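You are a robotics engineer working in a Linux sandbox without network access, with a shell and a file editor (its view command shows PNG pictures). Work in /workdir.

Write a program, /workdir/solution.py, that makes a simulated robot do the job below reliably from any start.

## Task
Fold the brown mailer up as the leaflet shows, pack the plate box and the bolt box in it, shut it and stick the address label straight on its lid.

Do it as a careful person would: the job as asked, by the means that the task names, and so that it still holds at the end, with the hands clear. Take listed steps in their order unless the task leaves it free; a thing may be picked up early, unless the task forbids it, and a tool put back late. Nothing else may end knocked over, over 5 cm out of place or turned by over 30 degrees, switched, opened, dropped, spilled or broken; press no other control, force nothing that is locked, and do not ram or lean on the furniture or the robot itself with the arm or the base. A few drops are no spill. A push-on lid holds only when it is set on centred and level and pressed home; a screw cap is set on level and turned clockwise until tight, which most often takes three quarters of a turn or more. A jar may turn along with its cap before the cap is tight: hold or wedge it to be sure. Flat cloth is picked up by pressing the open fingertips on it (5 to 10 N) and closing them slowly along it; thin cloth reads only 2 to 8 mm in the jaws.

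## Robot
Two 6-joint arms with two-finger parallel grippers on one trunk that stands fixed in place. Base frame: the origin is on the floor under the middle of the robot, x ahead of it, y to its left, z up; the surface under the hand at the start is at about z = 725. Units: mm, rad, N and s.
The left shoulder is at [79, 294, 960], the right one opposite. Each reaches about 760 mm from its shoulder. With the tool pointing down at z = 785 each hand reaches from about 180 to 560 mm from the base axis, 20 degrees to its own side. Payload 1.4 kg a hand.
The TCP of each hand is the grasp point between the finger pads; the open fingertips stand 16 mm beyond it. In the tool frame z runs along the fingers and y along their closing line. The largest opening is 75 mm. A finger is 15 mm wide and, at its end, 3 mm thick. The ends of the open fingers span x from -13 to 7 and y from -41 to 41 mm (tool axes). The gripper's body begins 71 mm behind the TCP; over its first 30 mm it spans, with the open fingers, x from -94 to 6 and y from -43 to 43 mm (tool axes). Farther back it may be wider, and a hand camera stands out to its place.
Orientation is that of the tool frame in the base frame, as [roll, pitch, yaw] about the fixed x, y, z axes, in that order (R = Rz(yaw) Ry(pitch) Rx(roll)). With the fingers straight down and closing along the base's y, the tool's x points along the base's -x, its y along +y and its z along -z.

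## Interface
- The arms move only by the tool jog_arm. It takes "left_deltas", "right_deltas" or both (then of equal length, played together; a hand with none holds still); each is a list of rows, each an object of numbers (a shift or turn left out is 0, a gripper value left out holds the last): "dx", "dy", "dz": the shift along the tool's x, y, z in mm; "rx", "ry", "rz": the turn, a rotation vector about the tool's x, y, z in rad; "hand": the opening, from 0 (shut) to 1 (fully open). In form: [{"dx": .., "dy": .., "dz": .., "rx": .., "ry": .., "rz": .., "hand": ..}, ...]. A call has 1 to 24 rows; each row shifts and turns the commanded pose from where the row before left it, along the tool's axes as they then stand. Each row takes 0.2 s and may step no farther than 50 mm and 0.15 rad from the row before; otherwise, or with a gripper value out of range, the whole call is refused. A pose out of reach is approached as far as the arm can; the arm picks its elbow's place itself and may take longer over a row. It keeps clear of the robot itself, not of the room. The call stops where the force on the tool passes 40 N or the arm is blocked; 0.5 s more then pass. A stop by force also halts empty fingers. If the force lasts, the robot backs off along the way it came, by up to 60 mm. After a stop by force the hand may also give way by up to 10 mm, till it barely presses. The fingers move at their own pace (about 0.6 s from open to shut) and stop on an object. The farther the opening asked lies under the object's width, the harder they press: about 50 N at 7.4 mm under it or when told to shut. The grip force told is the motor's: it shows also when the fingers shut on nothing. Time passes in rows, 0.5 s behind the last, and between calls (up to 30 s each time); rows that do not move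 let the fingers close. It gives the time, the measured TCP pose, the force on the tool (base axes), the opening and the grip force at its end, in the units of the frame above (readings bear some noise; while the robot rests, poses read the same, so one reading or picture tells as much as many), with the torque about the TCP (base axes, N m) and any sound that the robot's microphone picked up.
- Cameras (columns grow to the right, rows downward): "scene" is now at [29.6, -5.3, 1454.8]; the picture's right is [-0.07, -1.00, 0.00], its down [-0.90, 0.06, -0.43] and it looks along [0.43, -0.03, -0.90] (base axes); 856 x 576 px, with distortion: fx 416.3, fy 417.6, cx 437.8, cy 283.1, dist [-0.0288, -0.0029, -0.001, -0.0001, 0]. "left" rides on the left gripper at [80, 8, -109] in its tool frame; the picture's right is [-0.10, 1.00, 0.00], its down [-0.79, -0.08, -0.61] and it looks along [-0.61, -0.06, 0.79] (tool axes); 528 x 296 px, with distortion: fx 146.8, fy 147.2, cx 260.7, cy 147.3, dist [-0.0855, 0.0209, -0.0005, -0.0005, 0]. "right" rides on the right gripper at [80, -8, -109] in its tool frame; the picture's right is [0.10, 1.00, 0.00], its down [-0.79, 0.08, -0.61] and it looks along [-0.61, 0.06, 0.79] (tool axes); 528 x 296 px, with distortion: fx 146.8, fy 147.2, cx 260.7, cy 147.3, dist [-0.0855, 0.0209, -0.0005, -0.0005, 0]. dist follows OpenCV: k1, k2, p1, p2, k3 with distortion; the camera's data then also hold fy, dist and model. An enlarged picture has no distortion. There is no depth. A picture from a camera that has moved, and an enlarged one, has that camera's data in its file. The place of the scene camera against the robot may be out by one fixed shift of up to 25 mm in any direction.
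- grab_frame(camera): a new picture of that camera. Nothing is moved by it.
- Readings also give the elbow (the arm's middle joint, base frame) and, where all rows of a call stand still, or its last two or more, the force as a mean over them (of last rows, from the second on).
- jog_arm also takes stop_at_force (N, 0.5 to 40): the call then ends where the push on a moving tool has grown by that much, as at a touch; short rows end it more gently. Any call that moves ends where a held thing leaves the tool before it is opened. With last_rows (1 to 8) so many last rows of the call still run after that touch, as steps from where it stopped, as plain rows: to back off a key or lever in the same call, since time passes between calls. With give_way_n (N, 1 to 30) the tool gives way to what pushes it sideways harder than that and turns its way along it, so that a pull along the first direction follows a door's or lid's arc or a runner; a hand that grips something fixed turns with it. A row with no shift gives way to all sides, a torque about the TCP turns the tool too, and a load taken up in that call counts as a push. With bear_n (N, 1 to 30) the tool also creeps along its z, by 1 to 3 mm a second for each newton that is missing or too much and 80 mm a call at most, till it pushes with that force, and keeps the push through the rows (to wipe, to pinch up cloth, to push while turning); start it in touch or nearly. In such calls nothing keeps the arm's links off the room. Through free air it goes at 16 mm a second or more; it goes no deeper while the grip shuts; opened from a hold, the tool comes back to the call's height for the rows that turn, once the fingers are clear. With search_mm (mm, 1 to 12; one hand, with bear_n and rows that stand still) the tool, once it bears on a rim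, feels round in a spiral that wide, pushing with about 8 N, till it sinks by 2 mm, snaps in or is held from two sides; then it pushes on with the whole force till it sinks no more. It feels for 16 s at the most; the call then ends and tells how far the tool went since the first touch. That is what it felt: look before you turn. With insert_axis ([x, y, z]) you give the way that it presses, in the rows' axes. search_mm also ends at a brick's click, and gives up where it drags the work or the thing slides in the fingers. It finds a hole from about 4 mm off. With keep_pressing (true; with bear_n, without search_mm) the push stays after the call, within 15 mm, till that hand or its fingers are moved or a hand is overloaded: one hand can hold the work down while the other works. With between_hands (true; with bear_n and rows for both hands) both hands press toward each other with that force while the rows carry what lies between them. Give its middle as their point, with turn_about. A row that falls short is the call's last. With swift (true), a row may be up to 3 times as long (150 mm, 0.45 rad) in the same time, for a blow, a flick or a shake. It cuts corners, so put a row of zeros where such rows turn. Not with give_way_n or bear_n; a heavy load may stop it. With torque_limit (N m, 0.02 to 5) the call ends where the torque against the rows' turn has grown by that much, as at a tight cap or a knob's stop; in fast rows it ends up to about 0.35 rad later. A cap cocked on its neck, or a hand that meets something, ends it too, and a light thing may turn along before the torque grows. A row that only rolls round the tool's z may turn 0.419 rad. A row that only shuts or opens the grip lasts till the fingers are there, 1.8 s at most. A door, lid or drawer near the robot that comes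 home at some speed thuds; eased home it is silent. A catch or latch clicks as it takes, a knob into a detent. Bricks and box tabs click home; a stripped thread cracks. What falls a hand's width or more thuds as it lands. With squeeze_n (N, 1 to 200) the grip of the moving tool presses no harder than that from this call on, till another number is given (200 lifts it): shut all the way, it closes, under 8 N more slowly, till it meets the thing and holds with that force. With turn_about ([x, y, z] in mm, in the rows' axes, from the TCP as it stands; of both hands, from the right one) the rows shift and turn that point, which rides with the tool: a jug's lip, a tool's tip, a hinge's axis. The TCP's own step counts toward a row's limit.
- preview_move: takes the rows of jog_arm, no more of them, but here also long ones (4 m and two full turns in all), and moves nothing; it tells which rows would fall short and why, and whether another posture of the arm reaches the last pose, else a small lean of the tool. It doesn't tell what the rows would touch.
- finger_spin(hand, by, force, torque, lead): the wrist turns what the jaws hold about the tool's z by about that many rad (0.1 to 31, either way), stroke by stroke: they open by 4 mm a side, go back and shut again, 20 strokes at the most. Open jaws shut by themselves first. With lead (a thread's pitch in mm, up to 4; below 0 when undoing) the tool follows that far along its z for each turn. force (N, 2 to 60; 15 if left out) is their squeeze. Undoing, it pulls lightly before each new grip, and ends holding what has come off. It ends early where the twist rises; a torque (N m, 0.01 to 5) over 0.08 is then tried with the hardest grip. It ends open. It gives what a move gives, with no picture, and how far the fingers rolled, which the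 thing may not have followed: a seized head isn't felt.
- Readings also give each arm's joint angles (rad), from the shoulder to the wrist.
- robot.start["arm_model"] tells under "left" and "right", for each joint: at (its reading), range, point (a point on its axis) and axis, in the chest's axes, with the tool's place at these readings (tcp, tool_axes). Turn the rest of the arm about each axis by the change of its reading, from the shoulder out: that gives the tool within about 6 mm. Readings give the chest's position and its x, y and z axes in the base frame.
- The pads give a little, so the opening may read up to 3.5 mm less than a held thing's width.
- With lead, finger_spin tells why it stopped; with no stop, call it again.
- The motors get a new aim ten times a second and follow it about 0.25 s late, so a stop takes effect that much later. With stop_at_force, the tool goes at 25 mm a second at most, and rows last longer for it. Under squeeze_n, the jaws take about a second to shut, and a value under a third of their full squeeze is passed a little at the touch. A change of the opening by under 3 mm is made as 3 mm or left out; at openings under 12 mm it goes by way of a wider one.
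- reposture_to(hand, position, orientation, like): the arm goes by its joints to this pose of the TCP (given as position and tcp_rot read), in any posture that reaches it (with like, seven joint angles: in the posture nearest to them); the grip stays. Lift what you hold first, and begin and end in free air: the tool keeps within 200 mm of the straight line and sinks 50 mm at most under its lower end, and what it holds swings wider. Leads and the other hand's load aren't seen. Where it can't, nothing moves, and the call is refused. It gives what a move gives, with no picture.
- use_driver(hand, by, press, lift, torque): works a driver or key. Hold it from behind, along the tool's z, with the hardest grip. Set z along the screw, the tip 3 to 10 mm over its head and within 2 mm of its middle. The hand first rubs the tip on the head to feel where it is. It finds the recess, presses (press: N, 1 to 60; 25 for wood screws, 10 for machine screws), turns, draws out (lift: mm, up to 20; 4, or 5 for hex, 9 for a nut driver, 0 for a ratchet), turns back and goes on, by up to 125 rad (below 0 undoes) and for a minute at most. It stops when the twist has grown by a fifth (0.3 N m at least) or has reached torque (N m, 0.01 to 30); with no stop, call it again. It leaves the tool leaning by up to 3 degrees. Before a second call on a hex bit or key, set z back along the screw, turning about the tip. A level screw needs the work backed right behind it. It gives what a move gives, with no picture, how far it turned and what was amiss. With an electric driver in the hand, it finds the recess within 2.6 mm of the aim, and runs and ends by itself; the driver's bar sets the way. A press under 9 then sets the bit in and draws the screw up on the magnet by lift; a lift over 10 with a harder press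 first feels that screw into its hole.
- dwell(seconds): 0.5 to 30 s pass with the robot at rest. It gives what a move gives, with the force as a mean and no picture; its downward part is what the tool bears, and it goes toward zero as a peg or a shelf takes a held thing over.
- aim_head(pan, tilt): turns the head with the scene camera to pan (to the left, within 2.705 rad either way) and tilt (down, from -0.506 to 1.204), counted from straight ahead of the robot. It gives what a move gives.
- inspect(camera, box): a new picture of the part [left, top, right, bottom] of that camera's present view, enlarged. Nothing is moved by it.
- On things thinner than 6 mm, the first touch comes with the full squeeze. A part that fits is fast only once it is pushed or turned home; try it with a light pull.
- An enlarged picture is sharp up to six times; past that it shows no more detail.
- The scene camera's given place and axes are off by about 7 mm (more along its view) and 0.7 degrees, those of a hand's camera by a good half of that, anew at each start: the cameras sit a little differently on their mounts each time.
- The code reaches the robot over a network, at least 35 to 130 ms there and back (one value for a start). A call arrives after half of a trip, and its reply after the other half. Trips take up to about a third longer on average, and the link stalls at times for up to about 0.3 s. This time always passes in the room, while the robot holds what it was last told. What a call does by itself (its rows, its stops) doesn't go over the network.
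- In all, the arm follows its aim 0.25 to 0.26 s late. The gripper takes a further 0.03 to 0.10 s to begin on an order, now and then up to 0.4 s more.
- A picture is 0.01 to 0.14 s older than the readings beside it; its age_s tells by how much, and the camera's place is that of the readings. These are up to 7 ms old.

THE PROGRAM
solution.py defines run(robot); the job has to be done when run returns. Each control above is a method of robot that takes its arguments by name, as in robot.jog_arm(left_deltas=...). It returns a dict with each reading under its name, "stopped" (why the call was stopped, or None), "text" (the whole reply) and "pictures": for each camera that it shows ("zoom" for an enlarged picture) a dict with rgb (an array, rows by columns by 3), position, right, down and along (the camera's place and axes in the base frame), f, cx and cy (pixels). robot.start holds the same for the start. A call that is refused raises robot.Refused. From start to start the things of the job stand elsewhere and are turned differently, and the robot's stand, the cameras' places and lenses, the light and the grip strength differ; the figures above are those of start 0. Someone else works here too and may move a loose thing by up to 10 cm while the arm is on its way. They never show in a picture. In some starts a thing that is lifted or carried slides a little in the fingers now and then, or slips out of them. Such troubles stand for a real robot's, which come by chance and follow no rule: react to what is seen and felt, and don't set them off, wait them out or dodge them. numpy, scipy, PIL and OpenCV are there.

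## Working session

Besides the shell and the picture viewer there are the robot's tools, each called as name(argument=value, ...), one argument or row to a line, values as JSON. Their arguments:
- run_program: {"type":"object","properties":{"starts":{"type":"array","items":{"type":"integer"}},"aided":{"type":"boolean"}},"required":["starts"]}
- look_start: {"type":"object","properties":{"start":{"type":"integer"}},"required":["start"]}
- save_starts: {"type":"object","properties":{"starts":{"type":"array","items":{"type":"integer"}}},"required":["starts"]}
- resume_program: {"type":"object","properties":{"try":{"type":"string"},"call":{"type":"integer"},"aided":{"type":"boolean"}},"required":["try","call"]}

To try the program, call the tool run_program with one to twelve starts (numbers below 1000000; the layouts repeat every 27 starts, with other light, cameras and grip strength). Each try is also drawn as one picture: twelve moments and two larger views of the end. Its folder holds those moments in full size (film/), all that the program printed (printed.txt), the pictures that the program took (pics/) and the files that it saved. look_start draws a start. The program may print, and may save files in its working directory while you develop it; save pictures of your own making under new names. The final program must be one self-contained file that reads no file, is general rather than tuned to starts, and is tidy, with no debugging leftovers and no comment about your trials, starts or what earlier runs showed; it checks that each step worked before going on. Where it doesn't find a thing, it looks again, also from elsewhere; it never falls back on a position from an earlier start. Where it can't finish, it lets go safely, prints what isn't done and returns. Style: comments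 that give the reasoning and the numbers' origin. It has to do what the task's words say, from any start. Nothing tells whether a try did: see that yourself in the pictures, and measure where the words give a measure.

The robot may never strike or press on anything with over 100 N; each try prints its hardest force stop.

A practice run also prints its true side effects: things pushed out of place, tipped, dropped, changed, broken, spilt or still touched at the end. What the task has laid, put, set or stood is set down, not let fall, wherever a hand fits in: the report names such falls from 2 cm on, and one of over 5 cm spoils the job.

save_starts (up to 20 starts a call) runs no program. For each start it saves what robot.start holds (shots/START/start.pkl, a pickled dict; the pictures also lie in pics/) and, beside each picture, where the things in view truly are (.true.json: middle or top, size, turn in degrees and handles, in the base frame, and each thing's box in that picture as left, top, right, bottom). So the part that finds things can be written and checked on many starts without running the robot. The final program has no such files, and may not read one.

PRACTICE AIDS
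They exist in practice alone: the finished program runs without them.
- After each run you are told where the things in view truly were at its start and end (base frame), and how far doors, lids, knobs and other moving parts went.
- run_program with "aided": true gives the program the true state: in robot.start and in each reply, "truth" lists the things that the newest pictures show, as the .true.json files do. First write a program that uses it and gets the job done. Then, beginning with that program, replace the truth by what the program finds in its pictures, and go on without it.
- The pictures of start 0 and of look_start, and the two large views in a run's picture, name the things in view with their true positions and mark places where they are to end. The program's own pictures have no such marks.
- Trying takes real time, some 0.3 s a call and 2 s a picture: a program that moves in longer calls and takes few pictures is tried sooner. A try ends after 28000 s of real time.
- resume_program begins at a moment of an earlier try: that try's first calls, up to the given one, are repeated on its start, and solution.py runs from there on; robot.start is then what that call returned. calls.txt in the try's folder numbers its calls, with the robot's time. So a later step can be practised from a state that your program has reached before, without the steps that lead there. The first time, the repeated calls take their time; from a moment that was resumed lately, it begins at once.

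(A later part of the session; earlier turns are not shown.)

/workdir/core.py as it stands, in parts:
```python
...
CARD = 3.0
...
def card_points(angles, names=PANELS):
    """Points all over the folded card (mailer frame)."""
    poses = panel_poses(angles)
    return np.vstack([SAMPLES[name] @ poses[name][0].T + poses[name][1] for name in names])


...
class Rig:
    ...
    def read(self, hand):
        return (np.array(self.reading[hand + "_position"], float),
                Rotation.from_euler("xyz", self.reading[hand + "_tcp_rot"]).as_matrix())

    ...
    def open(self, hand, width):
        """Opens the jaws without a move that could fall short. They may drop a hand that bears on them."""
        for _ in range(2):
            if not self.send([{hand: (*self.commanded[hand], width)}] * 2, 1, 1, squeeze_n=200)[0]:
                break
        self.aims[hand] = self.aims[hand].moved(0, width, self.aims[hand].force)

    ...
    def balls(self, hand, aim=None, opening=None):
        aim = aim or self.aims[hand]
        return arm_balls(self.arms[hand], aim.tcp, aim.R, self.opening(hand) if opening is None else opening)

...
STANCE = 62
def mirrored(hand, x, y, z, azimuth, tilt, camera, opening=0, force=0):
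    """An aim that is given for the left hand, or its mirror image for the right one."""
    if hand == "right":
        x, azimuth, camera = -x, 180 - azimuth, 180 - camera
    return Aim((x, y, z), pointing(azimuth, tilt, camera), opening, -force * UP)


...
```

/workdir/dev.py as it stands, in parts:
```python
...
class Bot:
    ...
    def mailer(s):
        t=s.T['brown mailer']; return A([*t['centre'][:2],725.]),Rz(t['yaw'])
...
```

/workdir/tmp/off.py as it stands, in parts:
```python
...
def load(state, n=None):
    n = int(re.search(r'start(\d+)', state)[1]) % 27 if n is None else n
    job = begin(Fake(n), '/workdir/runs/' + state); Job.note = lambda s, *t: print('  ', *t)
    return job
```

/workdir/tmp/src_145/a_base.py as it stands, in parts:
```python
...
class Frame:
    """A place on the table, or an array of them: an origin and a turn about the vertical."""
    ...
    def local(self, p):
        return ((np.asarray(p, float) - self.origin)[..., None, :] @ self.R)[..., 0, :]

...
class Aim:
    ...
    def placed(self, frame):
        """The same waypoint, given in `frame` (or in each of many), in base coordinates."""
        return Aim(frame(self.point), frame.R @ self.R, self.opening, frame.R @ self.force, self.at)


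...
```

```bash
cd /workdir; for s in 165 166 192 193 200; do echo "$s: $(grep -o 'back=[0-9]*' runs/146_start$s/verbose.txt | head -40 | cut -d= -f2 | tr '\n' ' ')"; done; echo; for b in 138 143 146; do for d in runs/${b}_*; do echo "$(basename $d) $(sed -n '/back wall stand/,/left side wall/p' $d/log.txt | grep -E 'holder.*at \[ ?-?1[1-6]' | sed -E 's/ +/ /g; s/holder //; s/score //; s/\.//g; s/ x \[.*//' | tr '\n' ';') $(sed -n '/left back ear/,$p' $d/log.txt | grep -m1 'true/seen' | sed 's/ *true.seen//; s/|.*//')"; done; done | cut -c1-230
```

```text
165: 7 22 40 58 73 81 42 51 79 75 71 66 66 79 74 58 58 80 79 78 84 87 88 89 85 91 
166: 8 23 39 57 72 80 41 78 67 65 65 78 78 83 88 88 89 84 91 91 
192: 7 22 40 58 74 81 42 51 78 74 79 68 63 63 79 78 78 80 82 83 86 88 88 89 84 91 
193: 7 22 39 57 72 80 41 52 52 47 47 43 39 38 44 47 68 77 38 35 43 73 73 69 69 67 65 65 59 57 56 52 50 56 52 48 56 77 56 76 
200: 6 22 39 57 73 81 43 50 76 69 66 66 80 76 76 78 80 82 83 85 87 88 88 

138_start109  left -29 at [-160 -19 3] z [ 4 0 -9];  back=67/69 Lbe=93/93 
138_start110  right -44 at [148 -19 3] z [-4 0 -9];  back=67/69 Lbe=90/85 
138_start111  right 12 at [ 14 -25 3] z [ 0 2 -10]; right -46 at [148 -19 3] z [-4 0 -9];  back=66/68 Lbe=92/93 
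138_start113  left -28 at [-160 -19 3] z [ 4 0 -9];  back=66/68 Lbe=92/91 Rwing=5/6 
138_start115  right -44 at [148 -19 3] z [-4 0 -9];  back=66/68 Lbe=92/92 
138_start117  
138_start119  right -87 at [148 -19 3] z [-6 0 -8];  back=67/69 Lbe=93/92 
138_start121  left -57 at [-160 -19 3] z [ 4 0 -9];  back=67/67 Lbe=91/92 
138_start122  left -34 at [-160 -19 3] z [ 4 0 -9];  back=66/68 Lbe=92/92 Rwing=5/6 
138_start127  right 12 at [ 14 -25 3] z [ 0 2 -10]; right -45 at [148 -19 3] z [-4 0 -9];  back=66/67 Lbe=92/92 
138_start128  left -27 at [-160 -19 3] z [ 4 0 -9];  back=66/68 Lbe=93/93 
138_start131  left 12 at [-16 -25 3] z [ 0 2 -10]; left -36 at [-160 -19 3] z [ 4 0 -9];  back=65/67 Lbe=92/92 Rwing=5/8 
143_start139  right -46 at [148 -19 3] z [-4 0 -9];  back=67/69 Lbe=92/90 
143_start166  right -45 at [148 -19 3] z [-4 0 -9];  back=64/66 Lbe=90/97 
143_start168  left 12 at [-16 -25 3] z [ 0 2 -10]; left -32 at [-160 -19 3] z [ 4 0 -9];  back=66/68 Lbe=93/100 Rwing=5/7 
143_start186  left -26 at [-160 -19 3] z [ 4 0 -9];  back=66/67 Lbe=92/92 Rwing=3/5 
143_start187  left -24 at [-160 -19 3] z [ 4 0 -9];  back=69/69 Lbe=89/89 
143_start188  left -26 at [-160 -19 3] z [ 4 0 -9];  back=66/67 Lbe=91/91 
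143_start189  right -45 at [148 -19 3] z [-4 0 -9];  back=65/67 Lbe=94/90 
143_start190  left -25 at [-160 -19 3] z [ 4 0 -9];  back=67/70 Lbe=92/92 
143_start191  right -45 at [148 -19 3] z [-4 0 -9];  back=66/68 Lbe=91/99 
143_start213  right -44 at [148 -19 3] z [-4 0 -9];  back=67/68 Lbe=92/92 
143_start65  right -98 at [148 19 3] z [-4 0 -9]; left -47 at [-160 -19 3] z [ 4 0 -9]; right -101 at [133 0 3] z [-6 0 -8];  back=70/71 Lbe=92/92 Rbe=-14/-15 
143_start78  left -26 at [-160 -19 3] z [ 4 0 -9];  back=69/70 Lbe=90/90 Rwing=4/5 
146_start165  right 13 at [ 14 -25 3] z [ 0 2 -10]; right -44 at [148 -19 3] z [-4 0 -9];  back=66/68 Lbe=91/91 
146_start166  right -56 at [148 -19 3] z [-4 0 -9];  back=65/67 Lbe=92/97 Rinner=16/18 
146_start192  right 12 at [ 14 -25 3] z [ 0 2 -10]; right -46 at [148 -19 3] z [-4 0 -9];  back=63/66 Lbe=93/93 
146_start193  right -65 at [133 -19 3] z [-4 0 -9]; left -52 at [-160 9 3] z [ 4 0 -9]; left -50 at [-160 -9 3] z [ 4 0 -9];  back=65/66 Lbe=93/92 
146_start200  right -49 at [148 -19 3] z [-4 0 -9];  back=66/67 Lbe=90/90 Rwing=19/20 
```

```bash
cd /workdir; X='look share|approach|reset|pusher' W=200 ./V 146_start193 'holder right score 15 at' 36; echo; X='look share|approach|reset|pusher' W=200 ./V 146_start192 'arrange from .434 44' 32
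```

```text
 holder right score 15 at [59 50 3] z [-0 -4 -9] x [-0 -9 4]
228 stand r e[1 -0 1] F[3 1 11] w61/0 
231 stand r e[1 1 -2] F[0 -0 18] w61/0 
236 pry l e[-3 -0 4] F[-0 -0 -1] w75/0 r e[1 1 -2] F[0 0 19] w61/0 
238 pry l e[-0 -3 -1] F[4 -1 11] w74/0 r e[1 1 -2] F[-0 -0 20] w61/0 
240 pry l e[-1 -2 -2] F[2 -1 21] w74/0 r e[1 1 -2] F[-1 0 19] w61/0 
240 pry l e[0 0 -0] F[2 -1 23] w74/0 r e[1 1 -2] F[-1 1 19] w61/0 
242 pry l e[2 -1 -1] F[-5 1 20] w64/16 r e[1 1 -2] F[-0 1 19] w61/0 
246s stopped in row 15 (left hand): the held thing left the tool
266 pry l e[12 -9 -7] F[-4 -2 22] w57/0 r e[4 -0 -2] F[-1 -1 18] w61/0 | Linner=18 M[397 201 726]-141
270 pry l e[1 -4 2] F[2 -1 11] w75/0 r e[5 -0 -2] F[-0 0 19] w61/0 
271 let_go l e[4 -5 -7] F[-0 -0 -1] w75/0 r e[5 -0 -2] F[0 1 19] w61/0 
273 let_go l e[3 -6 -7] F[3 -2 -1] w75/0 r e[5 -0 -2] F[0 1 18] w61/0 
276 let_go r[-1 1 0] 
 true/seen Linner=18/18 | err [4 -1] -0.6
 true/seen | err [4 -1] -0.6
== 287s right side come off th
 arrange from [401 200] 218 worth [-173 -130 -217 -119] to [400 200] -66 worth 22
 route cost 82 space 13
 slide 7 of 10 left 24 [-141 86] [ 0 0 -10] right 25 [141 86] [ 0 0 -10]
317 draw l e[-0 -2 -1] F[1 -0 10] w0/46 
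318 draw l e[2 -0 -1] F[2 -2 14] w0/45 
320 draw r e[2 1 -2] F[-0 0 10] w0/46 
322 draw r e[-0 1 -0] F[-1 1 15] w0/45 
323 draw l e[-1 4 -2] F[2 6 12] w0/45 r e[1 -6 -4] F[1 -5 12] w0/45 | M[399 190 727]-136
325 draw l e[-6 6 -2] F[-3 5 12] w0/45 r e[-3 -2 -3] F[-4 -5 12] w0/46 | M[389 176 727]-129
326 draw l e[-2 -1 -3] F[-4 6 13] w0/45 r e[-1 -0 -4] F[-1 -6 11] w0/46 | M[373 162 727]-120
328 draw l e[-1 1 -3] F[-5 6 13] w0/45 r e[1 1 -4] F[1 -5 11] w0/45 | M[360 149 727]-113
329 draw l e[2 1 -2] F[-3 7 13] w0/45 r e[9 2 -4] F[8 1 13] w0/45 | M[345 149 727]-106
331 draw l e[3 -0 -1] F[1 6 14] w0/45 r e[4 4 -3] F[9 1 12] w0/46 | M[344 163 727]-98
332 draw l e[0 1 -1] F[2 3 13] w0/45 r e[3 2 -3] F[3 1 12] w0/46 
334 draw l e[3 -0 -1] F[3 4 13] w0/46 r e[3 2 -3] F[5 1 13] w0/45 
335 draw l e[0 1 -1] F[3 1 14] w0/45 r e[3 2 -3] F[2 2 13] w0/45 
336 draw l e[2 -0 -1] F[2 3 13] w0/45 r e[3 2 -3] F[4 3 13] w0/45 
337 draw l e[1 1 -1] F[4 1 13] w0/46 r e[3 2 -3] F[5 3 13] w0/46 
338 draw l e[1 0 -1] F[2 4 14] w0/45 r e[3 2 -3] F[3 5 13] w0/45 

 arrange from [434 44] 267 worth [-34] to [425 40] -93 worth 5
 route cost 52 space -10
 slide 3 of 3 left 20 [-75 147] [5 0 -9] right 23 [149 -41] [ 0 0 -10]
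862 draw l e[-2 -3 -1] F[-1 0 11] w0/35 
864 draw l e[-0 -2 -1] F[1 -1 13] w0/34 
866 draw r e[0 2 -0] F[-1 0 9] w0/38 
867 draw r e[1 0 -0] F[-1 0 13] w0/38 
869 draw l e[-5 5 -2] F[-1 6 12] w0/35 r e[-4 12 -1] F[-2 5 12] w0/38 | M[394 31 727]-93
872 draw l e[10 -33 -2] F[ 1 -11 20] w0/35 r e[13 -28 -0] F[2 -8 15] w0/38 | M[401 33 727]-93
873 draw l e[-7 12 0] F[2 -2 11] w0/35 r e[-6 14 -0] F[3 -4 15] w0/38 | M[440 47 727]-93
 slid miss [-13 -7 -0] bias [2 -0 0] miss [-14 -5 0] bias [0 0 0]
877 draw l e[0 -4 -8] F[-1 -2 -1] w0/34 r e[-1 -1 -3] F[-1 2 -1] w0/39 
 true/seen | err [2 -0] -0.6
 arrange from [442 47] 266 worth [-89] to [425 40] -93 worth 5
 route cost 71 space -28
 slide 3 of 3 left 20 [-75 147] [5 0 -9] right 23 [149 -41] [ 0 0 -10]
897 draw l e[1 -3 -0] F[-0 1 10] w0/35 
899 draw l e[-2 -1 -2] F[-1 1 14] w0/34 
901 draw r e[-0 2 -0] F[0 -0 10] w0/38 
902 draw r e[1 1 -1] F[-0 1 14] w0/39 
904 draw l e[-4 3 -2] F[-2 5 13] w0/35 r e[-5 11 -1] F[-2 5 12] w0/39 | M[398 33 727]-93
907 draw l e[10 -29 -2] F[1 -8 17] w0/35 r e[11 -24 -1] F[2 -6 11] w0/39 | M[406 35 727]-93
908 draw l e[-8 10 0] F[2 -3 8] w0/35 r e[-6 14 0] F[2 -4 12] w0/38 | M[441 48 727]-93
 slid miss [-11 -8 -0] bias [2 -0 0] miss [-14 -5 -0] bias [-0 -0 0]
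912 draw l e[-0 -3 -8] F[2 2 -2] w0/35 r e[0 -1 -2] F[-0 -0 -1] w0/39 
 true/seen | err [3 -0] -0.5
 arrange from [444 48] 267 worth [-108] to [425 40] -93 worth 5
 route cost 77 space -34
 slide 3 of 3 left 20 [-75 147] [5 0 -9] right 23 [149 -41] [ 0 0 -10]
932 draw l e[0 -3 -0] F[-0 -2 11] w0/35 
934 draw l e[-1 -1 -1] F[-1 0 13] w0/34 
936 draw r e[1 3 -0] F[0 0 9] w0/39 
```

```bash
cd /workdir; X='look share|approach|reset|pusher' W=200 ./V 146_start193 'arranged .474 64' 36; echo; X='look share|approach|reset|pusher' W=200 ./V 146_start166 'holder right score -56' 18;  grep -h -E "^==|arrang|BLOCK|holder" runs/146_start166/log.txt | sed -n '/back wall stand/,/left side wall/p' | cut -c1-170
```

```text
 arranged [474 64] 294 worth [12]
 holder right score 15 at [-1 0 3] z [0 6 -8] x [-0 -8 -6]
943 stand r[0 1 11] 
948 stand r[-1 1 25] 
950 fold_back l e[-1 -2 1] F[-0 -2 1] w50/0 r[-0 1 24] 
952 fold_back l e[0 -2 2] F[-0 -0 1] w6/0 r[-1 2 26] | Lwing=25
954 fold_back l e[2 -2 3] F[2 -1 1] w3/14 r[0 2 23] | Lwing=27
956 track l e[0 -1 -5] F[2 2 -2] w3/14 r[0 -1 25] | back=7 lid=2
957 track l e[0 -1 -8] F[2 2 -5] w3/14 r[-0 2 25] | back=22 lid=4
958 track l e[-1 -0 -10] F[1 3 -4] w3/14 r[0 1 25] | back=39
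960 track l e[-3 -0 -9] F[0 5 -4] w3/15 r[-1 -1 26] | back=57
961 track l e[-6 0 -10] F[1 4 -4] w3/14 r[-3 0 25] | back=72 Lwing=24
962 track l e[-8 1 -10] F[-1 4 -4] w3/14 r[-0 -1 26] | back=80 Lwing=21
965 fold_back l e[-3 -4 -6] F[-2 -1 0] w3/14 r[-1 2 24] | back=41 Lwing=26
969 let_go r[-0 -1 -2] | lid=1
 holder right score -65 at [133 -19 3] z [-4 0 -9] x [-9 0 4]
977 stand l e[-1 -5 -4] F[-1 -1 -0] w3/14 r[-1 1 9] 
980 stand l e[-1 -5 -4] F[-1 -1 1] w3/14 r[-1 1 26] 
982 track l e[2 -2 -1] F[1 2 -0] w3/14 r[0 -2 27] | Lwing=24 Router=2 M[470 63 730]-66
983 track l e[1 -2 -1] F[0 2 -1] w3/15 r[1 -0 27] 
985 track l e[-1 -0 -2] F[-2 2 -1] w3/14 r[-1 0 28] | Lwing=17 lid=4
986 track l e[-4 1 -2] F[-2 4 0] w3/15 r[-1 1 27] | Lwing=11
988 track l e[-7 8 1] F[-3 3 3] w3/13 r[-0 -1 27] | Lwing=6
990 track l e[-11 26 19] F[-6 4 7] w12/16 r[-1 -2 27] | Lwing=13 M[460 60 729]-62
991 track l e[-13 38 35] F[-9 4 8] w21/17 r e[3 -4 -4] F[-1 -3 26] w61/0 | Lwing=22 Router=-0 M[458 58 727]-60
1004 fold_back l e[-8 -8 -13] F[-1 -2 -1] w3/15 r[-0 0 28] | Lwing=14 lid=20
1005 fold_back l e[-4 -4 -8] F[-1 1 -1] w30/0 r[-1 -1 28] | Lwing=17 lid=18
1006 fold_back l e[3 -1 -0] F[0 1 -0] w30/0 r[1 0 28] | back=52
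1010 let_go r[-0 -1 -0] 
 true/seen back=52/61! Lwing=18/18 lid=17/4! | err [4 -0] 0.3
== 1017s back wall stand RETRY
 arrange from [460 56] 300 worth [-320] to [375 180] -71 worth 24
 route cost 37 space 20
 slide 7 of 9 left 15 [-149 -41] [ 0 -3 -10] right 17 [149 -41] [ 0 0 -10]
1044 draw l e[-2 0 1] F[0 -1 12] w0/45 
1045 draw l e[-0 -0 -0] F[0 0 15] w0/45 

 holder right score -56 at [148 -19 3] z [-4 0 -9] x [-9 0 4]
930 stand l e[-3 -2 -4] F[-0 -0 -0] w3/13 r[1 1 9] 
934 stand l e[-3 -2 -4] F[-0 -0 0] w3/12 r[-3 -3 27] 
935 track l e[0 2 -0] F[1 3 -2] w3/13 r[-0 -3 28] | Lwing=23 Router=2 M[470 66 730]-66
936 track l e[-1 2 0] F[-0 2 -2] w3/14 r[-1 -4 28] 
938 track l e[-3 2 0] F[-0 2 0] w3/14 r[1 -2 27] | Lwing=17 lid=4
939 track l e[-5 4 1] F[-3 3 1] w3/14 r[-1 -3 26] | Lwing=11
941 track l e[-11 6 -3] F[-2 3 0] w3/14 r[-1 -1 26] | Lwing=4 Rwing=-2
942 track l e[-13 4 -5] F[-8 -1 5] w3/15 r[-0 0 25] | Lwing=-6 Rwing=0 Router=-0 M[470 66 726]-66
943 track l e[-13 6 -1] F[-5 1 5] w3/14 r[1 -0 27] | Lwing=-9 Rbe=-2
955 fold_back l e[-8 -2 -6] F[1 -0 -2] w3/14 r[-2 -1 27] | Lwing=18 lid=2
956 fold_back l e[-5 -0 -4] F[0 -0 -0] w30/0 r[-0 -1 26] | Lwing=5
958 fold_back l e[-1 3 0] F[1 2 -1] w30/0 r[1 -1 26] 
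961 let_go r[0 1 -1] 
 true/seen Lwing=6/8 | err [3 5] 0.4
== 968s left side wall locked
 arranged [473 71] 294 worth [24]
== 968s left back ear folded i
== 682s back wall stand
   arranged [399. 190.] 292 worth [21. 21. 21.]
   holder right score 11 at [58. 10.  3.] z [-6.  0. -8.] x [-8.  0.  6.]
   arrange from [399. 189.] 292 worth [-84.] to [470.  73.] -66 worth 16
   arrange from [457.  98.] 294 worth [-29.] to [470.  73.] -66 worth 16
   arrange from [474.  75.] 294 worth [-2.] to [470.  73.] -66 worth 16
   arranged [473.  72.] 294 worth [13.]
   holder right score 15 at [-1.  0.  3.] z [ 0.  6. -8.] x [-0. -8. -6.]
   holder right score -56 at [148. -19.   3.] z [-4.  0. -9.] x [-9.  0.  4.]
== 968s left side wall locked
```

```bash
cd /workdir; X='look share|approach|reset|pusher' W=200 ./V 146_start193 'holder left score -52' 16; echo;  X='look share|approach|reset|pusher' W=200 ./V 146_start193 'holder left score -50' 16; echo; X='look share|approach|reset|pusher' W=200 ./V 146_start200 'holder right score -49' 18; echo; X='look share|approach|reset|pusher' W=200 ./V 146_start193 '1459s left wing' 12
```

```text
 holder left score -52 at [-160 9 3] z [4 0 -9] x [9 0 4]
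1146 stand l[-1 -1 13] r e[-2 -2 -0] F[-0 -2 1] w0/15 
1148 stand l[-0 2 27] r e[-2 -2 -0] F[0 -2 0] w0/15 
1149 track l[0 1 29] r e[-0 -2 -1] F[-0 5 -1] w0/15 
1150 track l[-1 1 29] r e[-5 -8 -3] F[-1 4 -1] w0/15 
1152 track l[-0 1 28] r e[-5 -17 -9] F[-0 3 -0] w0/15 
1153 track l[0 1 28] r e[-3 -22 -16] F[-0 3 -0] w0/16 
1154 track l[-0 0 28] r e[ 0 -23 -23] F[-0 2 -0] w0/15 
1156 track l[-1 0 28] r e[ 2 -24 -29] F[-0 1 0] w0/16 
1157 track l[-2 2 29] r e[ 4 -22 -27] F[-0 1 1] w0/16 
1169 fold_back l[-0 1 26] r e[-2 -2 -1] F[1 -3 -0] w0/16 
1170 fold_back l[-0 1 27] r e[-2 -0 0] F[0 -2 0] w30/0 
1172 fold_back l[-0 2 28] r e[-3 0 -4] F[0 -1 -1] w30/0 
1174 let_go l[0 -2 -0] 
 true/seen back=38/44 | err [4 -1] 0.2
== 1183s back wall stand RETRY

 holder left score -50 at [-160 -9 3] z [4 0 -9] x [9 0 4]
1296 stand l[-1 -0 14] r e[1 -1 -2] F[1 -1 0] w3/14 | back=35
1299 stand l[1 2 28] r e[0 -1 -2] F[2 -3 0] w3/14 
1300 track l[-0 2 28] r e[0 2 -3] F[-0 1 -0] w3/15 | back=43 lid=11
1301 track l[-2 1 28] r e[-1 2 -0] F[0 7 -2] w3/14 | Rwing=20
1303 track l[-1 0 28] r e[-0 2 1] F[0 3 0] w3/15 | Rwing=13
1304 track l[-0 0 28] r e[0 2 2] F[1 5 -0] w3/15 | Rwing=7
1306 track l[-1 -0 27] r e[3 5 1] F[3 3 1] w3/15 | Rwing=0 M[375 187 728]-74
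1307 track l[0 -0 27] r e[4 7 3] F[0 4 1] w3/15 | Louter=-0 Rwing=-8
1308 track l[1 0 27] r e[3 7 7] F[-0 2 4] w3/16 | Rwing=-11
1320 fold_back l[0 1 28] r e[5 1 -8] F[-0 -2 -1] w3/15 | lid=13 Rwing=16
1321 fold_back l[-0 1 27] r e[2 -1 -5] F[-0 -2 0] w30/0 | Rwing=1
1323 fold_back l[-0 1 27] r e[-3 -0 -5] F[-2 2 0] w30/0 
1325 let_go l[1 0 -0] 
 true/seen back=73/74 | err [4 -1] -0.2
== 1334s left side wall locked

 holder right score -49 at [148 -19 3] z [-4 0 -9] x [-9 0 4]
1182 stand l e[3 -3 -3] F[0 -1 -1] w3/13 r[1 -1 7] | Router=-2 Rtop=2
1186 stand l e[3 -3 -3] F[0 -1 -0] w3/13 r[-1 -1 26] | Router=-0
1187 track l e[4 2 1] F[1 2 -0] w3/13 r[1 -3 27] | back=50 Lwing=25 Router=2 M[412 82 730]-88
1188 track l e[4 0 0] F[-2 2 -0] w3/13 r[0 -2 25] 
1190 track l e[2 1 -0] F[-1 3 -1] w3/13 r[1 -2 26] | Lwing=19 lid=3
1191 track l e[-2 1 -1] F[-2 3 0] w3/13 r[2 -3 27] | Lwing=12
1192 track l e[-4 5 1] F[-4 4 2] w3/14 r[1 -1 25] | Lwing=5 Rbe=-2 Rwing=-3
1194 track l e[-7 1 -1] F[-5 -1 4] w3/13 r[-0 -1 26] | Lwing=-7 Rwing=1 Router=-0 M[404 83 726]-85
1195 track l e[-7 0 -1] F[-6 -4 7] w3/14 r[1 -1 26] | Lwing=-11
1207 fold_back l e[2 5 -2] F[-0 2 -2] w3/10 r[-1 -2 25] | Lwing=24 lid=-2 Rwing=19 M[425 88 729]-92
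1208 fold_back l e[3 4 -0] F[0 -0 0] w30/0 r[-1 -0 24] | Lwing=13 lid=-0
1210 fold_back l e[6 -2 -3] F[0 -0 0] w30/0 r[1 -0 25] | Lwing=9 M[425 88 726]-92
1213 let_go r[-1 -0 -2] 
 true/seen Lwing=9/10 | err [-4 -0] 0.1
== 1221s left side wall locked
 arranged [421 88] -92 worth [23]
== 1221s left back ear folded i

== 1459s left wing is in the wa
1468 push_flap l e[2 -2 4] F[-0 -0 1] w0/45 r[-1 1 19] 
1469 track l e[2 1 4] F[-1 -3 0] w0/45 r[1 -0 18] | back=59
1470 track l e[4 1 5] F[-0 -2 1] w0/45 r[0 3 19] | back=57
1477 push_flap l e[2 -4 -3] F[-1 1 -0] w0/46 r[1 -1 18] 
 true/seen back=56/59 | err [4 -1] 0.3
== 1482s left wing is in the wa RETRY
1488 push_flap l e[1 -2 3] F[-0 -0 0] w0/45 r[1 -2 19] 
1490 track l e[3 2 3] F[0 -2 0] w0/45 r[-1 3 19] | back=52
1490 track l e[4 2 3] F[0 -2 0] w0/45 r[-0 2 18] | back=50
1497 push_flap l e[2 -4 -4] F[1 0 -1] w0/45 r[0 -0 19] | back=56
 true/seen | err [4 -1] 0.3
```

```bash
cd /workdir; cat tmp/off.py; cat > tmp/h1.py <<'E'
exec(open('tmp/off.py').read())
import glob
job = load(glob.glob('runs/146_start193/back_wall_stand*.pkl')[0][5:])
job.mailer = Frame([430, 60, 725.], -85); job.angles['back'] = 44
rig = job.rig
for name in (['right wing'], ['right back ear'], ['lid', 'tuck', 'back'], ['front', 'right front ear'], ['right inner']):
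    cards = np.vstack([card_points({**job.angles, 'back': a}, name) for a in range(44, 146, 4)])
    tree = cKDTree(job.mailer(cards[cards[:, 2] > CARD + 7]))
    print(name)
    for tilt in (12, 24, 30, 36, 44):
        row = []
        for x in (133, 148, 160):
            for y in (-19, 0, 19):
                aim = mirrored('right', -x, y, CARD, 0, tilt, 0, STANCE).placed(job.mailer)
                c, r = rig.balls('right', aim, STANCE)
                d = tree.query(c)[0] - r; i = d.argmin()
                row.append(f"{d.min():4.0f}@{job.mailer.local(c[i])[2]:3.0f}")
        print(tilt, *row)
E
python3 tmp/h1.py; grep -n "def hand_balls" -A32 src/a_base.py
```

```text
"""offline harness: from off import *; job = load(state_pkl)"""
import sys, os, re
sys.path.insert(0, '/workdir'); os.environ['DRY'] = '1'
os.makedirs('/workdir/tmp/offrun', exist_ok=True); os.chdir('/workdir/tmp/offrun')
src = open('/workdir/dry.py').read().split("D='/workdir")[0]
exec(src)
import glob as _g
exec(compile(''.join(open(f).read() for f in sorted(_g.glob('/workdir/' + os.environ.get('SRC', 'src') + '/[a-y]_*.py'))) + open('/workdir/devlayer.py').read(), 'core', 'exec'))
def load(state, n=None):
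    n = int(re.search(r'start(\d+)', state)[1]) % 27 if n is None else n
    job = begin(Fake(n), '/workdir/runs/' + state); Job.note = lambda s, *t: print('  ', *t)
    return job
251:def hand_balls(opening):
252-    """Balls (x, y, z, radius; tool frame) that fill fingers, slide, motor and camera."""
253-    finger = [(1, 1, 13, 3), (-4, 3, 0, 6), (-2, 4, -15, 7), (-20, 4, -12, 6), (-2, 7, -32, 9),
254-              (-22, 7, -32, 9), (-42, 6, -32, 8)]
255-    balls = [(x, s * (opening / 2 + y), z, r) for x, y, z, r in finger for s in (-1, 1)]
256-    balls += [(x, s * (opening / 2 + 10), -58, 13) for x in (-6, -32, -58, -85) for s in (-1, 1)]
257-    balls += [(x, y, -86, 20) for x in (-12, -44, -76) for y in (-26, 0, 26)]
258-    balls += [(-44, 0, -120, 34), (-44, 0, -166, 40), (10, 0, -127, 9), (35, 0, -127, 9),
259-              (60, 0, -127, 9), (86, 0, -126, 22)]
260-    return np.array(balls, float)
261-
262-
263-LINKS = 11       # so many of an arm's balls, the last, fill the wrist's motor and the links
264-
265-
266-def arm_balls(arm, p, R, opening, loaded=True):
267-    """Centres (leading shape of p, ball, 3) and radii of the balls that fill a whole arm and what it carries."""
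268-    hand = np.vstack([hand_balls(opening), arm.load]) if loaded else hand_balls(opening)
269-    joints = arm.solve(p, R)[2]
270-    t = np.linspace(0.2, 1, 5)[:, None]
271-    links = [joints[..., i, None, :] * (1 - t) + joints[..., i + 1, None, :] * t for i in (0, 1)]
272-    shoulder, elbow, joint, wrist = np.moveaxis(joints, -2, 0)
273-    motor = wrist + 65 * unit(np.cross(wrist - joint, np.cross(elbow - shoulder, joint - elbow)))
274-    centres = p[..., None, :] + hand[:, :3] @ np.swapaxes(R, -1, -2)
275-    return np.concatenate([centres, motor[..., None, :]] + links, -2), np.r_[hand[:, 3], 35, np.full(10, 42.0)]
276-
277-
278-def gap(a, b):
279-    """The least distance between two sets of balls."""
280-    distance = np.linalg.norm(a[0][..., :, None, :] - b[0][..., None, :, :], axis=-1)
281-    return (distance - a[1][:, None] - b[1]).min((-1, -2))Traceback (most recent call last):
  File "/workdir/tmp/h1.py", line 3, in <module>
    job = load(glob.glob('runs/146_start193/back_wall_stand*.pkl')[0][5:])
               ~~~~~~~~~~~~~~~~~~~~~~~~~~~~~~~~~~~~~~~~~~~~~~~~~~~^^^
IndexError: list index out of range
```

```bash
cd /workdir; sed -i "s#glob.glob('runs/146_start193/back_wall_stand\*.pkl')\[0\]\[5:\]#glob.glob('/workdir/runs/146_start193/back_wall_stand*.pkl')[0][14:]#" tmp/h1.py; python3 tmp/h1.py
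```

```text
['right wing']
12   -4@100   -6@ 74   -7@ 74  -17@160  -19@160  -16@160  -16@160  -20@160  -17@160
24   -9@167  -15@167  -18@167   -4@167  -11@167  -15@167   -0@167   -7@167  -12@167
30   -2@168   -9@168  -14@168    2@168   -4@168   -9@168    6@168   -1@168   -6@168
36    3@168   -4@168  -10@168    8@168    1@168   -4@168   14@168    9@168    6@168
44    9@164    3@164    0@164   20@164   16@164   14@164   30@164   27@164   26@164
['right back ear']
12   -5@ 33   -7@ 49   -7@ 49    1@ 33   -2@ 33   -5@ 49    6@ 33    0@ 33   -0@ 18
24   -2@ 30   -6@ 46   -6@ 46    3@ 30   -4@ 30   -6@ 30    9@ 30    3@ 16    2@  6
30   -2@ 28   -6@ 43   -5@ 43    4@ 28   -3@ 28   -4@ 28   11@ 28    5@ 14    2@  6
36    0@ 26   -7@ 40   -6@ 40    4@ 26   -1@ 26   -4@ 13   13@ 26    6@ 13    2@  5
44    2@ 23   -3@ 23   -3@ 35    7@ 23    2@ 23   -5@ 11   16@ 23    8@ 11    2@  5
['lid', 'tuck', 'back']
12  -17@160  -19@160  -17@160  -16@160  -18@160  -17@160  -11@160  -12@160  -12@160
24   -5@167   -5@167   -6@167    9@167   10@167    9@167   21@167   21@167   21@167
30   12@168   12@168   11@168   27@168   27@168   26@168   39@168   39@168   38@168
36   29@168   29@168   27@  5   44@168   44@168   42@  5   56@168   56@  5   54@  5
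44   37@  5   31@  5   28@  5   49@  5   45@  5   42@  5   60@  5   56@  5   54@  5
['front', 'right front ear']
12    6@ 45   25@ 45   43@ 45    7@ 49   26@ 49   44@ 49    8@ 18   26@ 18   45@ 49
24    6@ 46   25@ 46   43@ 37    7@ 16   26@ 46   44@ 46    9@ 16   27@ 16   46@ 16
30    6@ 14   24@ 43   42@ 64    7@ 14   26@ 14   44@ 43   10@ 14   27@ 14   46@ 14
36    5@ 40   24@ 40   42@ 40    7@ 13   26@ 13   45@ 40   11@ 13   28@ 13   46@ 13
44    6@ 35   23@ 35   42@ 35    7@ 11   26@ 11   44@ 23   12@ 11   28@ 11   46@ 11
['right inner']
12   27@ 58   26@ 58   27@ 58   24@ 41   24@ 41   24@ 41   21@ 41   21@ 41   21@ 41
24    5@ 36    5@ 36    5@ 36   11@ 29   11@ 29   11@ 29    8@ 29    8@ 29    8@ 29
30   -3@ 24   -4@ 24   -3@ 24    5@ 23    5@ 23    5@ 23    1@ 23    1@ 23    1@ 23
36   -2@ 12   -3@ 12   -2@ 12   -3@ 28   -3@ 28   -3@ 28   -5@ 17   -6@ 17   -6@ 17
44   -9@ 15   -9@ 15   -8@ 15   -7@ 15   -8@ 15   -7@ 15   -1@  8   -1@  8   -1@  8
```

```bash
cd /workdir; X='look share|approach|reset|pusher' W=170 ./V 146_start193 '1583s left side roll' 64 | sed -E 's/ r e\[[^]]*\] F(\[[^]]*\]) w6[0-9][^ ]*/ r\1/'; cat src/q_shut.py
```

```text
== 1583s left side roll
 arranged [436 123] 290 worth [20]
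 holder right score 16 at [88 0 3] z [-4 0 -9] x [9 -0 -4]
1598 stand r[-1 3 10] 
1600 stand r[-1 -0 20] 
 true/seen | err [4 -1] 0.2
1602 roll_side l e[-5 -1 2] F[-2 -2 2] w0/45 r[-1 1 18] 
1605 track l e[1 -0 3] F[-3 1 0] w0/45 r[1 2 19] | Linner=42 Louter=21 Ltop=12
1606 track l e[3 -4 2] F[-2 -1 0] w37/0 r[1 -2 19] | Linner=39 Louter=54 Ltop=10
1608 track l e[3 -4 4] F[0 -1 2] w75/0 r[-0 2 19] | Louter=79
1609 track l e[2 -5 -2] F[-2 1 3] w75/0 r[-0 2 19] | Lfe=96 Linner=42 Louter=91
1611 track l e[-2 -3 -0] F[-0 -1 4] w75/0 r[0 0 19] | Lbe=98 Lfe=109 Linner=54 Louter=94 Ltop=14
1612 roll_side l e[-2 0 3] F[-0 -1 6] w56/0 r[-1 -1 19] | Lfe=115 Linner=62 Ltop=12
1613 roll_side l e[-2 0 3] F[-1 0 6] w56/0 r[-0 -2 19] | Lbe=99 Lfe=120 Linner=64
1614 roll_side l e[4 4 9] F[-1 -2 5] w53/1 r[-2 -1 19] | back=58 Lfe=124 Linner=70 Ltop=10
1615 roll_side l e[7 5 11] F[1 0 4] w53/1 r[-0 -1 19] | Linner=72 Louter=96
1615 roll_side l e[10 5 9] F[1 1 4] w53/1 r[-0 -1 18] | Lfe=119
1617 roll_side l e[14 5 13] F[-0 -0 5] w48/1 r[-1 -0 21] | Linner=78 Ltop=8
1618 roll_side l e[15 6 13] F[1 0 5] w48/1 r[1 -0 20] | Lfe=113
1618 roll_side l e[16 6 13] F[1 1 6] w48/1 r[0 -1 19] | Lfe=109 Linner=81
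1620 roll_side l e[19 7 17] F[-1 -3 7] w44/1 r[-1 -0 19] | back=60 Lfe=115
1620 roll_side l e[19 7 17] F[0 -1 5] w44/1 r[-0 -0 19] 
1621 roll_side l e[19 7 17] F[0 -1 6] w44/1 r[0 -1 18] | Lfe=112 Linner=83
1623 roll_side l e[-1 -10 -7] F[2 1 0] w56/1 r[1 -1 19] | Lfe=104
1624 roll_side l e[3 -9 -4] F[-1 -1 3] w53/0 r[0 -1 18] | Lbe=101 Lfe=110
1625 roll_side l e[4 -8 -4] F[1 0 3] w53/1 r[-0 1 19] 
1626 roll_side l e[5 -8 -5] F[1 0 2] w53/1 r[1 -1 20] | Lfe=107 Linner=85
1627 roll_side l e[9 -7 0] F[0 -1 4] w49/1 r[-0 -0 19] 
1628 roll_side l e[12 -7 2] F[0 -3 5] w49/1 r[-0 -1 18] | Linner=87
1628 roll_side l e[14 -6 3] F[-0 -2 5] w49/1 r[0 1 18] 
1630 roll_side l e[20 -5 9] F[-1 -6 9] w44/5 r[0 0 20] | Linner=92
1630 roll_side l e[21 -4 12] F[-2 -8 14] w44/4 r[-0 0 18] | Lbe=99
1631 roll_side l e[20 -4 12] F[-1 -6 10] w44/4 r[1 -1 19] | Lfe=105 Linner=93
1632 roll_side l e[21 1 16] F[-3 -9 13] w40/6 r[-1 -1 18] | Linner=97 Ltop=7
1633 roll_side l e[21 1 16] F[-2 -9 13] w39/5 r[0 -0 19] | Lbe=98 Lfe=103 Louter=94
1634 roll_side l e[21 1 16] F[-2 -8 12] w39/5 r[-0 -1 19] 
1635 roll_side l e[-6 -13 -13] F[0 0 3] w56/0 r[1 -0 20] | Lbe=93 Lfe=91 Louter=90
1636 roll_side l e[-10 -18 -17] F[-0 1 -1] w56/0 r[-0 -1 19] | Lbe=91 Linner=95 Louter=89
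1637 roll_side l e[-11 -19 -18] F[-0 -0 1] w56/0 r[-1 -1 19] | Linner=94
1639 roll_side l e[-10 -19 -13] F[-1 -1 3] w52/0 r[-0 -0 18] | Lbe=94 Lfe=96 Linner=97 Louter=92
1640 roll_side l e[-9 -18 -9] F[-4 -6 9] w49/4 r[-0 0 19] | Lfe=99 Linner=100
1641 roll_side l e[-5 -13 -3] F[-5 -5 8] w45/11 r[0 1 17] | M[437 124 726]-72
1642 roll_side l e[-3 -11 0] F[-4 -7 11] w45/10 r[1 -1 19] 
1643 roll_side l e[-2 -10 2] F[-3 -8 12] w45/10 r[-0 -0 19] 
1644 roll_side l e[5 2 12] F[-3 -6 12] w38/4 r[0 0 18] | Lbe=97 Lfe=101 M[444 123 726]-75
1645 roll_side l e[9 3 17] F[-3 -9 16] w38/4 r[-1 0 17] 
1646 roll_side l e[14 4 17] F[-2 -7 13] w39/5 r[-1 1 20] 
1647 roll_side l e[-3 -14 -10] F[1 1 0] w56/0 r[0 -1 19] | front=73 Lbe=89 Lfe=91 Linner=98 Louter=88
1648 roll_side l e[-6 -17 -14] F[-0 1 -0] w56/1 r[0 0 19] 
1649 roll_side l e[-9 -18 -16] F[-1 -2 1] w56/0 r[-1 1 18] | Linner=96 Louter=87
1650 roll_side l e[-3 -14 -8] F[0 0 1] w53/0 r[-0 -0 19] 
1651 roll_side l e[-0 -13 -8] F[1 -0 3] w53/1 r[0 1 19] 
1652 roll_side l e[ 2 -12 -8] F[1 1 2] w53/1 r[0 0 19] 
1652 roll_side l e[ 7 -11 -3] F[-0 -2 4] w49/1 r[-0 0 19] 
1653 roll_side l e[12 -10 -1] F[0 -2 4] w49/1 r[-0 -0 18] 
1654 roll_side l e[15 -9 1] F[2 -1 5] w49/2 r[0 -0 19] 
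1655 roll_side l e[22 -5 8] F[0 -5 6] w43/2 r[-1 0 19] | Lbe=91 Linner=99 Ltop=4
1656 roll_side l e[25 -2 12] F[0 -5 7] w43/2 r[-0 -1 19] | Lbe=93 Louter=90
1657 roll_side l e[25 -2 13] F[-0 -6 9] w44/3 r[0 -0 19] 
1658 roll_side l e[29 -2 16] F[-1 -7 10] w41/13 r[-1 -0 19] | Lbe=98 Lfe=100 Linner=103 Louter=93 Ltop=-0
1659 roll_side l e[29 -1 16] F[-1 -7 12] w40/10 r[-0 0 19] 
1660 roll_side l e[29 -1 16] F[-1 -7 11] w40/9 r[-1 -0 20] 
1662 roll_side l e[-5 -14 -12] F[2 1 -0] w56/0 r[-1 -0 19] | Lbe=90 Lfe=91 Linner=98 Louter=89 Ltop=7
1663 roll_side l e[-10 -19 -17] F[-1 1 0] w56/0 r[-1 0 19] | Lbe=89

    # ------------------------------------------------------------ shutting

    def fold_wing(self, hand):
        rig = self.rig
        self.arrange(WingFold(hand, self.angles).work)
        self.release()
        self.look()
        move = WingFold(hand, self.angles)
        grip = lambda *a: move.grip(*a).placed(self.mailer)
        self.stand(OTHER[hand], move.rest, 9)
        self.approach(hand, move.grip(move.first, 40, 55))
        mend = rig.settle(hand, grip(move.first, 40))
        rig.go({hand: [mend(grip(move.first))] * 3}, squeeze_n=200)
        self.trace("pinched", hand)
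        rig.go({hand: [mend(grip(a)) for a in np.linspace(move.first, move.over, 20)]}, swing=0.14)
        rig.wait(5)
        self.trace("over", hand)
        rig.go({hand: [grip(a) for a in np.linspace(move.over, 88, 8)] + [grip(88, 36)] * 2 + [grip(88, 36, 55)]}, swing=0.14)
        self.angles[f"{hand} wing"] = 86
        self.release()

    def fold_tuck(self):
        self.hold_wall("right")
        move = TuckFold(self.angles)
        self.travel("left", move.entry[0].placed(self.mailer))
        self.play("left", move.entry[1:], step=15)
        self.play("left", move.arc[:1] * 3, squeeze_n=200)
        self.trace("pinched", "left")
        self.play("left", move.arc, step=30, swing=0.09)
        self.rig.wait(7)
        self.trace("over", "left")
        self.play("left", move.forward, step=20)
        self.rig.wait(3)
        self.play("left", move.out, step=15)
        self.angles = {**self.angles, "lid": -2, "tuck": 68}

    def fold_lid(self):
        self.hold_wall("right")
        move = LidFold(dict(self.angles))
        self.travel("left", move.entry.placed(self.mailer))
        self.play("left", move.bend, step=10)
        self.angles.update({"lid": 10, "tuck": move.BENT})
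        self.trace("bent", "left")
        self.release()
        self.track("left", move.carry, 3, step=12)
        self.trace("carried", "left")
        self.play("left", move.roll, swing=0.08)
        self.trace("rolled", "left")
        self.track("left", move.press, step=8)
        self.play("left", [move.pressing(90, 90, 62, force) for force in (8, 8, 14, 14)])
        self.rig.wait(5)
        self.trace(f"pressed {self.mailer.local(self.rig.tip('left', self.rig.aims['left'].at))}", "left")
        self.angles.update({"lid": 90, "tuck": 90})
        self.let_go("left", 110)

    def trace(self, tag, hand):
        pass
```

```bash
cd /workdir; X='look share|approach|reset|pusher' W=170 ./V 146_start193 '1847s left side roll' 75 | sed -E 's/ r e\[[^]]*\] F(\[[^]]*\]) w6[0-9][^ ]*/ r\1/'
```

```text
== 1847s left side roll
 arrange from [463 119] 281 worth [13] to [475 73] -66 worth 26
 route cost 12 space 8
 slide 3 of 4 left 14 [-86 40] [ 0 0 -10] right 8 [149 41] [ 0 3 -10]
1868 draw l e[1 -2 -1] F[0 -3 10] w0/45 
1869 draw l e[-0 -1 -0] F[-0 -2 14] w0/45 
1872 draw r e[2 -1 -1] F[-1 2 9] w0/41 
1874 draw r e[1 -1 -2] F[-1 1 14] w0/42 
1875 draw l e[3 3 -1] F[3 3 14] w0/45 r e[ 8 -21 -2] F[3 -9 16] w0/41 
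1877 draw l e[-4 3 -1] F[-5 -1 17] w0/45 r e[-2 5 -3] F[-4 -7 10] w0/42 | back=60 M[468 96 727]-71
1879 draw l e[-4 2 -1] F[-4 3 12] w0/45 r e[-3 1 -3] F[-3 3 12] w0/42 
1880 draw l e[-4 2 -1] F[-6 2 14] w0/45 r e[-2 2 -3] F[-4 -0 13] w0/41 
1881 draw l e[-4 2 -1] F[-4 2 14] w0/45 r e[-3 1 -3] F[-3 0 13] w0/41 
1882 draw l e[-3 2 -1] F[-6 2 13] w0/45 r e[-2 2 -3] F[-5 2 13] w0/42 
1883 draw l e[-3 2 -1] F[-5 3 14] w0/45 r e[-2 1 -3] F[-4 2 12] w0/41 
1883 draw l e[-3 2 -1] F[-6 2 11] w0/46 r e[-2 1 -4] F[-4 -1 14] w0/41 
1884 draw l e[-3 2 -1] F[-4 5 14] w0/45 r e[-2 1 -3] F[-4 5 12] w0/41 
 slid miss [-1 -4 0] bias [-1 -3 0] miss [-1 -3 0] bias [0 -1 0]
1887 draw l e[-4 -0 -5] F[-0 -0 0] w0/45 r e[-2 -2 -5] F[0 1 -0] w0/41 
 true/seen back=60/61 Linner=60/72! Ltop=1/-12! | err [3 -1] -0.4
 arranged [471 94] 289 worth [23]
 holder right score 13 at [73 0 3] z [-6 0 -8] x [8 -0 -6]
1913 stand r[-0 1 10] 
1916 stand r[0 -4 19] 
 true/seen Linner=60/72! Ltop=1/-12! | err [4 -0] -0.4
1918 roll_side l e[-0 -3 -1] F[-1 -1 1] w75/0 r[1 -2 19] 
1920 track l e[14 5 9] F[-1 -1 -0] w75/0 r[2 -0 19] | Lbe=87 Louter=86
1921 track l e[14 4 7] F[-1 1 -0] w75/0 r[2 -2 19] | Lbe=89 Louter=89
1923 track l e[-8 -12 -18] F[-0 0 1] w75/0 r[1 -1 19] | Louter=56
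1925 roll_side l e[-17 -19 -21] F[-0 -0 0] w56/0 r[1 -3 18] | Linner=64 Louter=63
1926 roll_side l e[-22 -22 -29] F[-1 -1 -1] w56/0 r[-0 -2 18] | Linner=60 Louter=71
1927 roll_side l e[-22 -22 -28] F[-1 0 1] w56/1 r[0 -2 19] 
1928 roll_side l e[-23 -22 -23] F[-2 -3 3] w53/6 r[0 -1 19] | Linner=66 Ltop=-1
1929 roll_side l e[-23 -22 -23] F[-3 -2 4] w53/6 r[-0 -2 18] 
1930 roll_side l e[-23 -22 -23] F[-2 -1 4] w53/6 r[0 -2 18] 
1931 roll_side l e[-23 -22 -20] F[-4 -3 5] w52/33 r[0 -1 19] | Linner=68 Louter=72
1932 roll_side l e[-23 -22 -20] F[-3 -4 5] w52/32 r[-0 -3 17] 
1933 roll_side l e[-23 -22 -20] F[-3 -3 7] w52/32 r[-0 -2 18] 
1934 roll_side l e[-21 -21 -17] F[-3 -3 6] w52/58 r[0 -3 19] | Ltop=1
1935 roll_side l e[-21 -21 -17] F[-4 -3 7] w52/58 r[-1 -2 17] 
1936 roll_side l e[-21 -21 -17] F[-3 -5 6] w52/58 r[-0 -1 19] 
1936 roll_side l e[-21 -20 -15] F[-4 -7 6] w52/58 r[-1 -1 19] | Ltop=4
1937 roll_side l e[-20 -20 -15] F[-2 -4 7] w52/58 r[-0 -2 19] 
1938 roll_side l e[-20 -20 -15] F[-3 -4 7] w52/58 r[-1 -2 19] 
1939 roll_side l e[-40 -20 -10] F[-7 -5 8] w52/57 r[0 -3 18] | Linner=104 Louter=51
1942 latch_side l e[-14 -7 -5] F[-3 3 16] w52/35 r[-0 -3 20] | Lbe=80 Lfe=86 Linner=108 Louter=41
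1943 latch_side l e[-8 -7 1] F[-2 -3 17] w53/13 r[-0 -1 19] | Lbe=87 Louter=46
1945 latch_side l e[-8 -7 -1] F[-2 -2 21] w53/13 r[1 -2 18] | back=61
1946 latch_side l e[-8 -7 -1] F[-3 -3 27] w53/13 r[0 -2 19] 
1947 latch_side l e[-9 -7 -0] F[-3 -3 24] w53/14 r[0 -2 19] 
1949 latch_side l e[-7 -6 1] F[-7 -6 27] w53/20 r[-1 -1 18] 
1950 latch_side l e[-3 -6 2] F[-7 -7 22] w54/25 r[-0 -2 20] | Lbe=91 Louter=50
1952 latch_side l e[2 -6 1] F[-5 -6 21] w55/25 r[-0 -3 20] | Lbe=94 Louter=53
1953 latch_side l e[5 -5 1] F[-5 -6 22] w57/24 r[-1 -1 19] | Lbe=97 Louter=56
1955 latch_side l e[8 -4 2] F[-4 -6 22] w58/23 r[0 -2 18] | Louter=57
1956 latch_side l e[10 -4 1] F[-2 -5 22] w58/26 r[-1 -2 19] | Lbe=99
1959 latch_side l e[-9 -3 -2] F[-2 -3 7] w50/6 r[-0 -2 19] | back=64 Lbe=79 Louter=45
1960 latch_side l e[-9 -3 -0] F[-3 -3 9] w50/6 r[-0 -2 19] 
1962 latch_side l e[-9 -4 -0] F[-3 -2 12] w50/6 r[0 -2 18] 
1963 latch_side l e[-12 -4 -1] F[-4 -3 21] w50/14 r[-0 -3 19] | Lbe=78 Louter=43
1964 latch_side l e[-9 -5 0] F[-7 -4 26] w50/23 r[0 -2 20] 
1966 latch_side l e[-5 -4 2] F[-8 -7 26] w50/26 r[-0 -1 18] | Lbe=81 Louter=47
1967 latch_side l e[-1 -4 2] F[-7 -6 23] w50/29 r[-1 -1 18] | Lbe=83 Louter=50
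1968 latch_side l e[1 -4 1] F[-5 -8 22] w50/30 r[-0 -2 19] | Lbe=85 Louter=53
1969 latch_side l e[5 -4 1] F[-4 -6 20] w50/32 r[-0 -1 19] | Lbe=87 Linner=106 Louter=56
1970 latch_side l e[10 -4 0] F[-4 -7 23] w51/35 r[-0 -1 18] | Lbe=90 Louter=59
1974 latch_side l e[-8 -3 -2] F[-2 -2 5] w50/8 r[0 -1 20] | back=68 Lbe=68 Louter=46
1975 latch_side l e[-9 -3 -1] F[-2 -2 11] w50/8 r[1 -2 18] 
1977 latch_side l e[-10 -4 -1] F[-4 -3 20] w50/8 r[0 -2 18] 
1978 latch_side l e[-12 -4 -1] F[-3 -2 24] w49/16 r[1 -1 19] | Louter=44
1979 latch_side l e[-9 -5 0] F[-6 -5 27] w49/17 r[-1 -2 18] | Lbe=69
1980 latch_side l e[-5 -4 1] F[-2 -5 23] w49/24 r[1 -1 18] | Lbe=78 Louter=49
1982 latch_side l e[-1 -4 1] F[-7 -9 25] w49/29 r[-1 -2 19] | Lbe=82 Louter=51
1983 latch_side l e[2 -4 1] F[-7 -9 26] w49/31 r[1 -1 19] | Lbe=83 Louter=54
1984 latch_side l e[6 -4 1] F[-4 -7 25] w50/30 r[-1 -2 20] | Lbe=86 Louter=57
```

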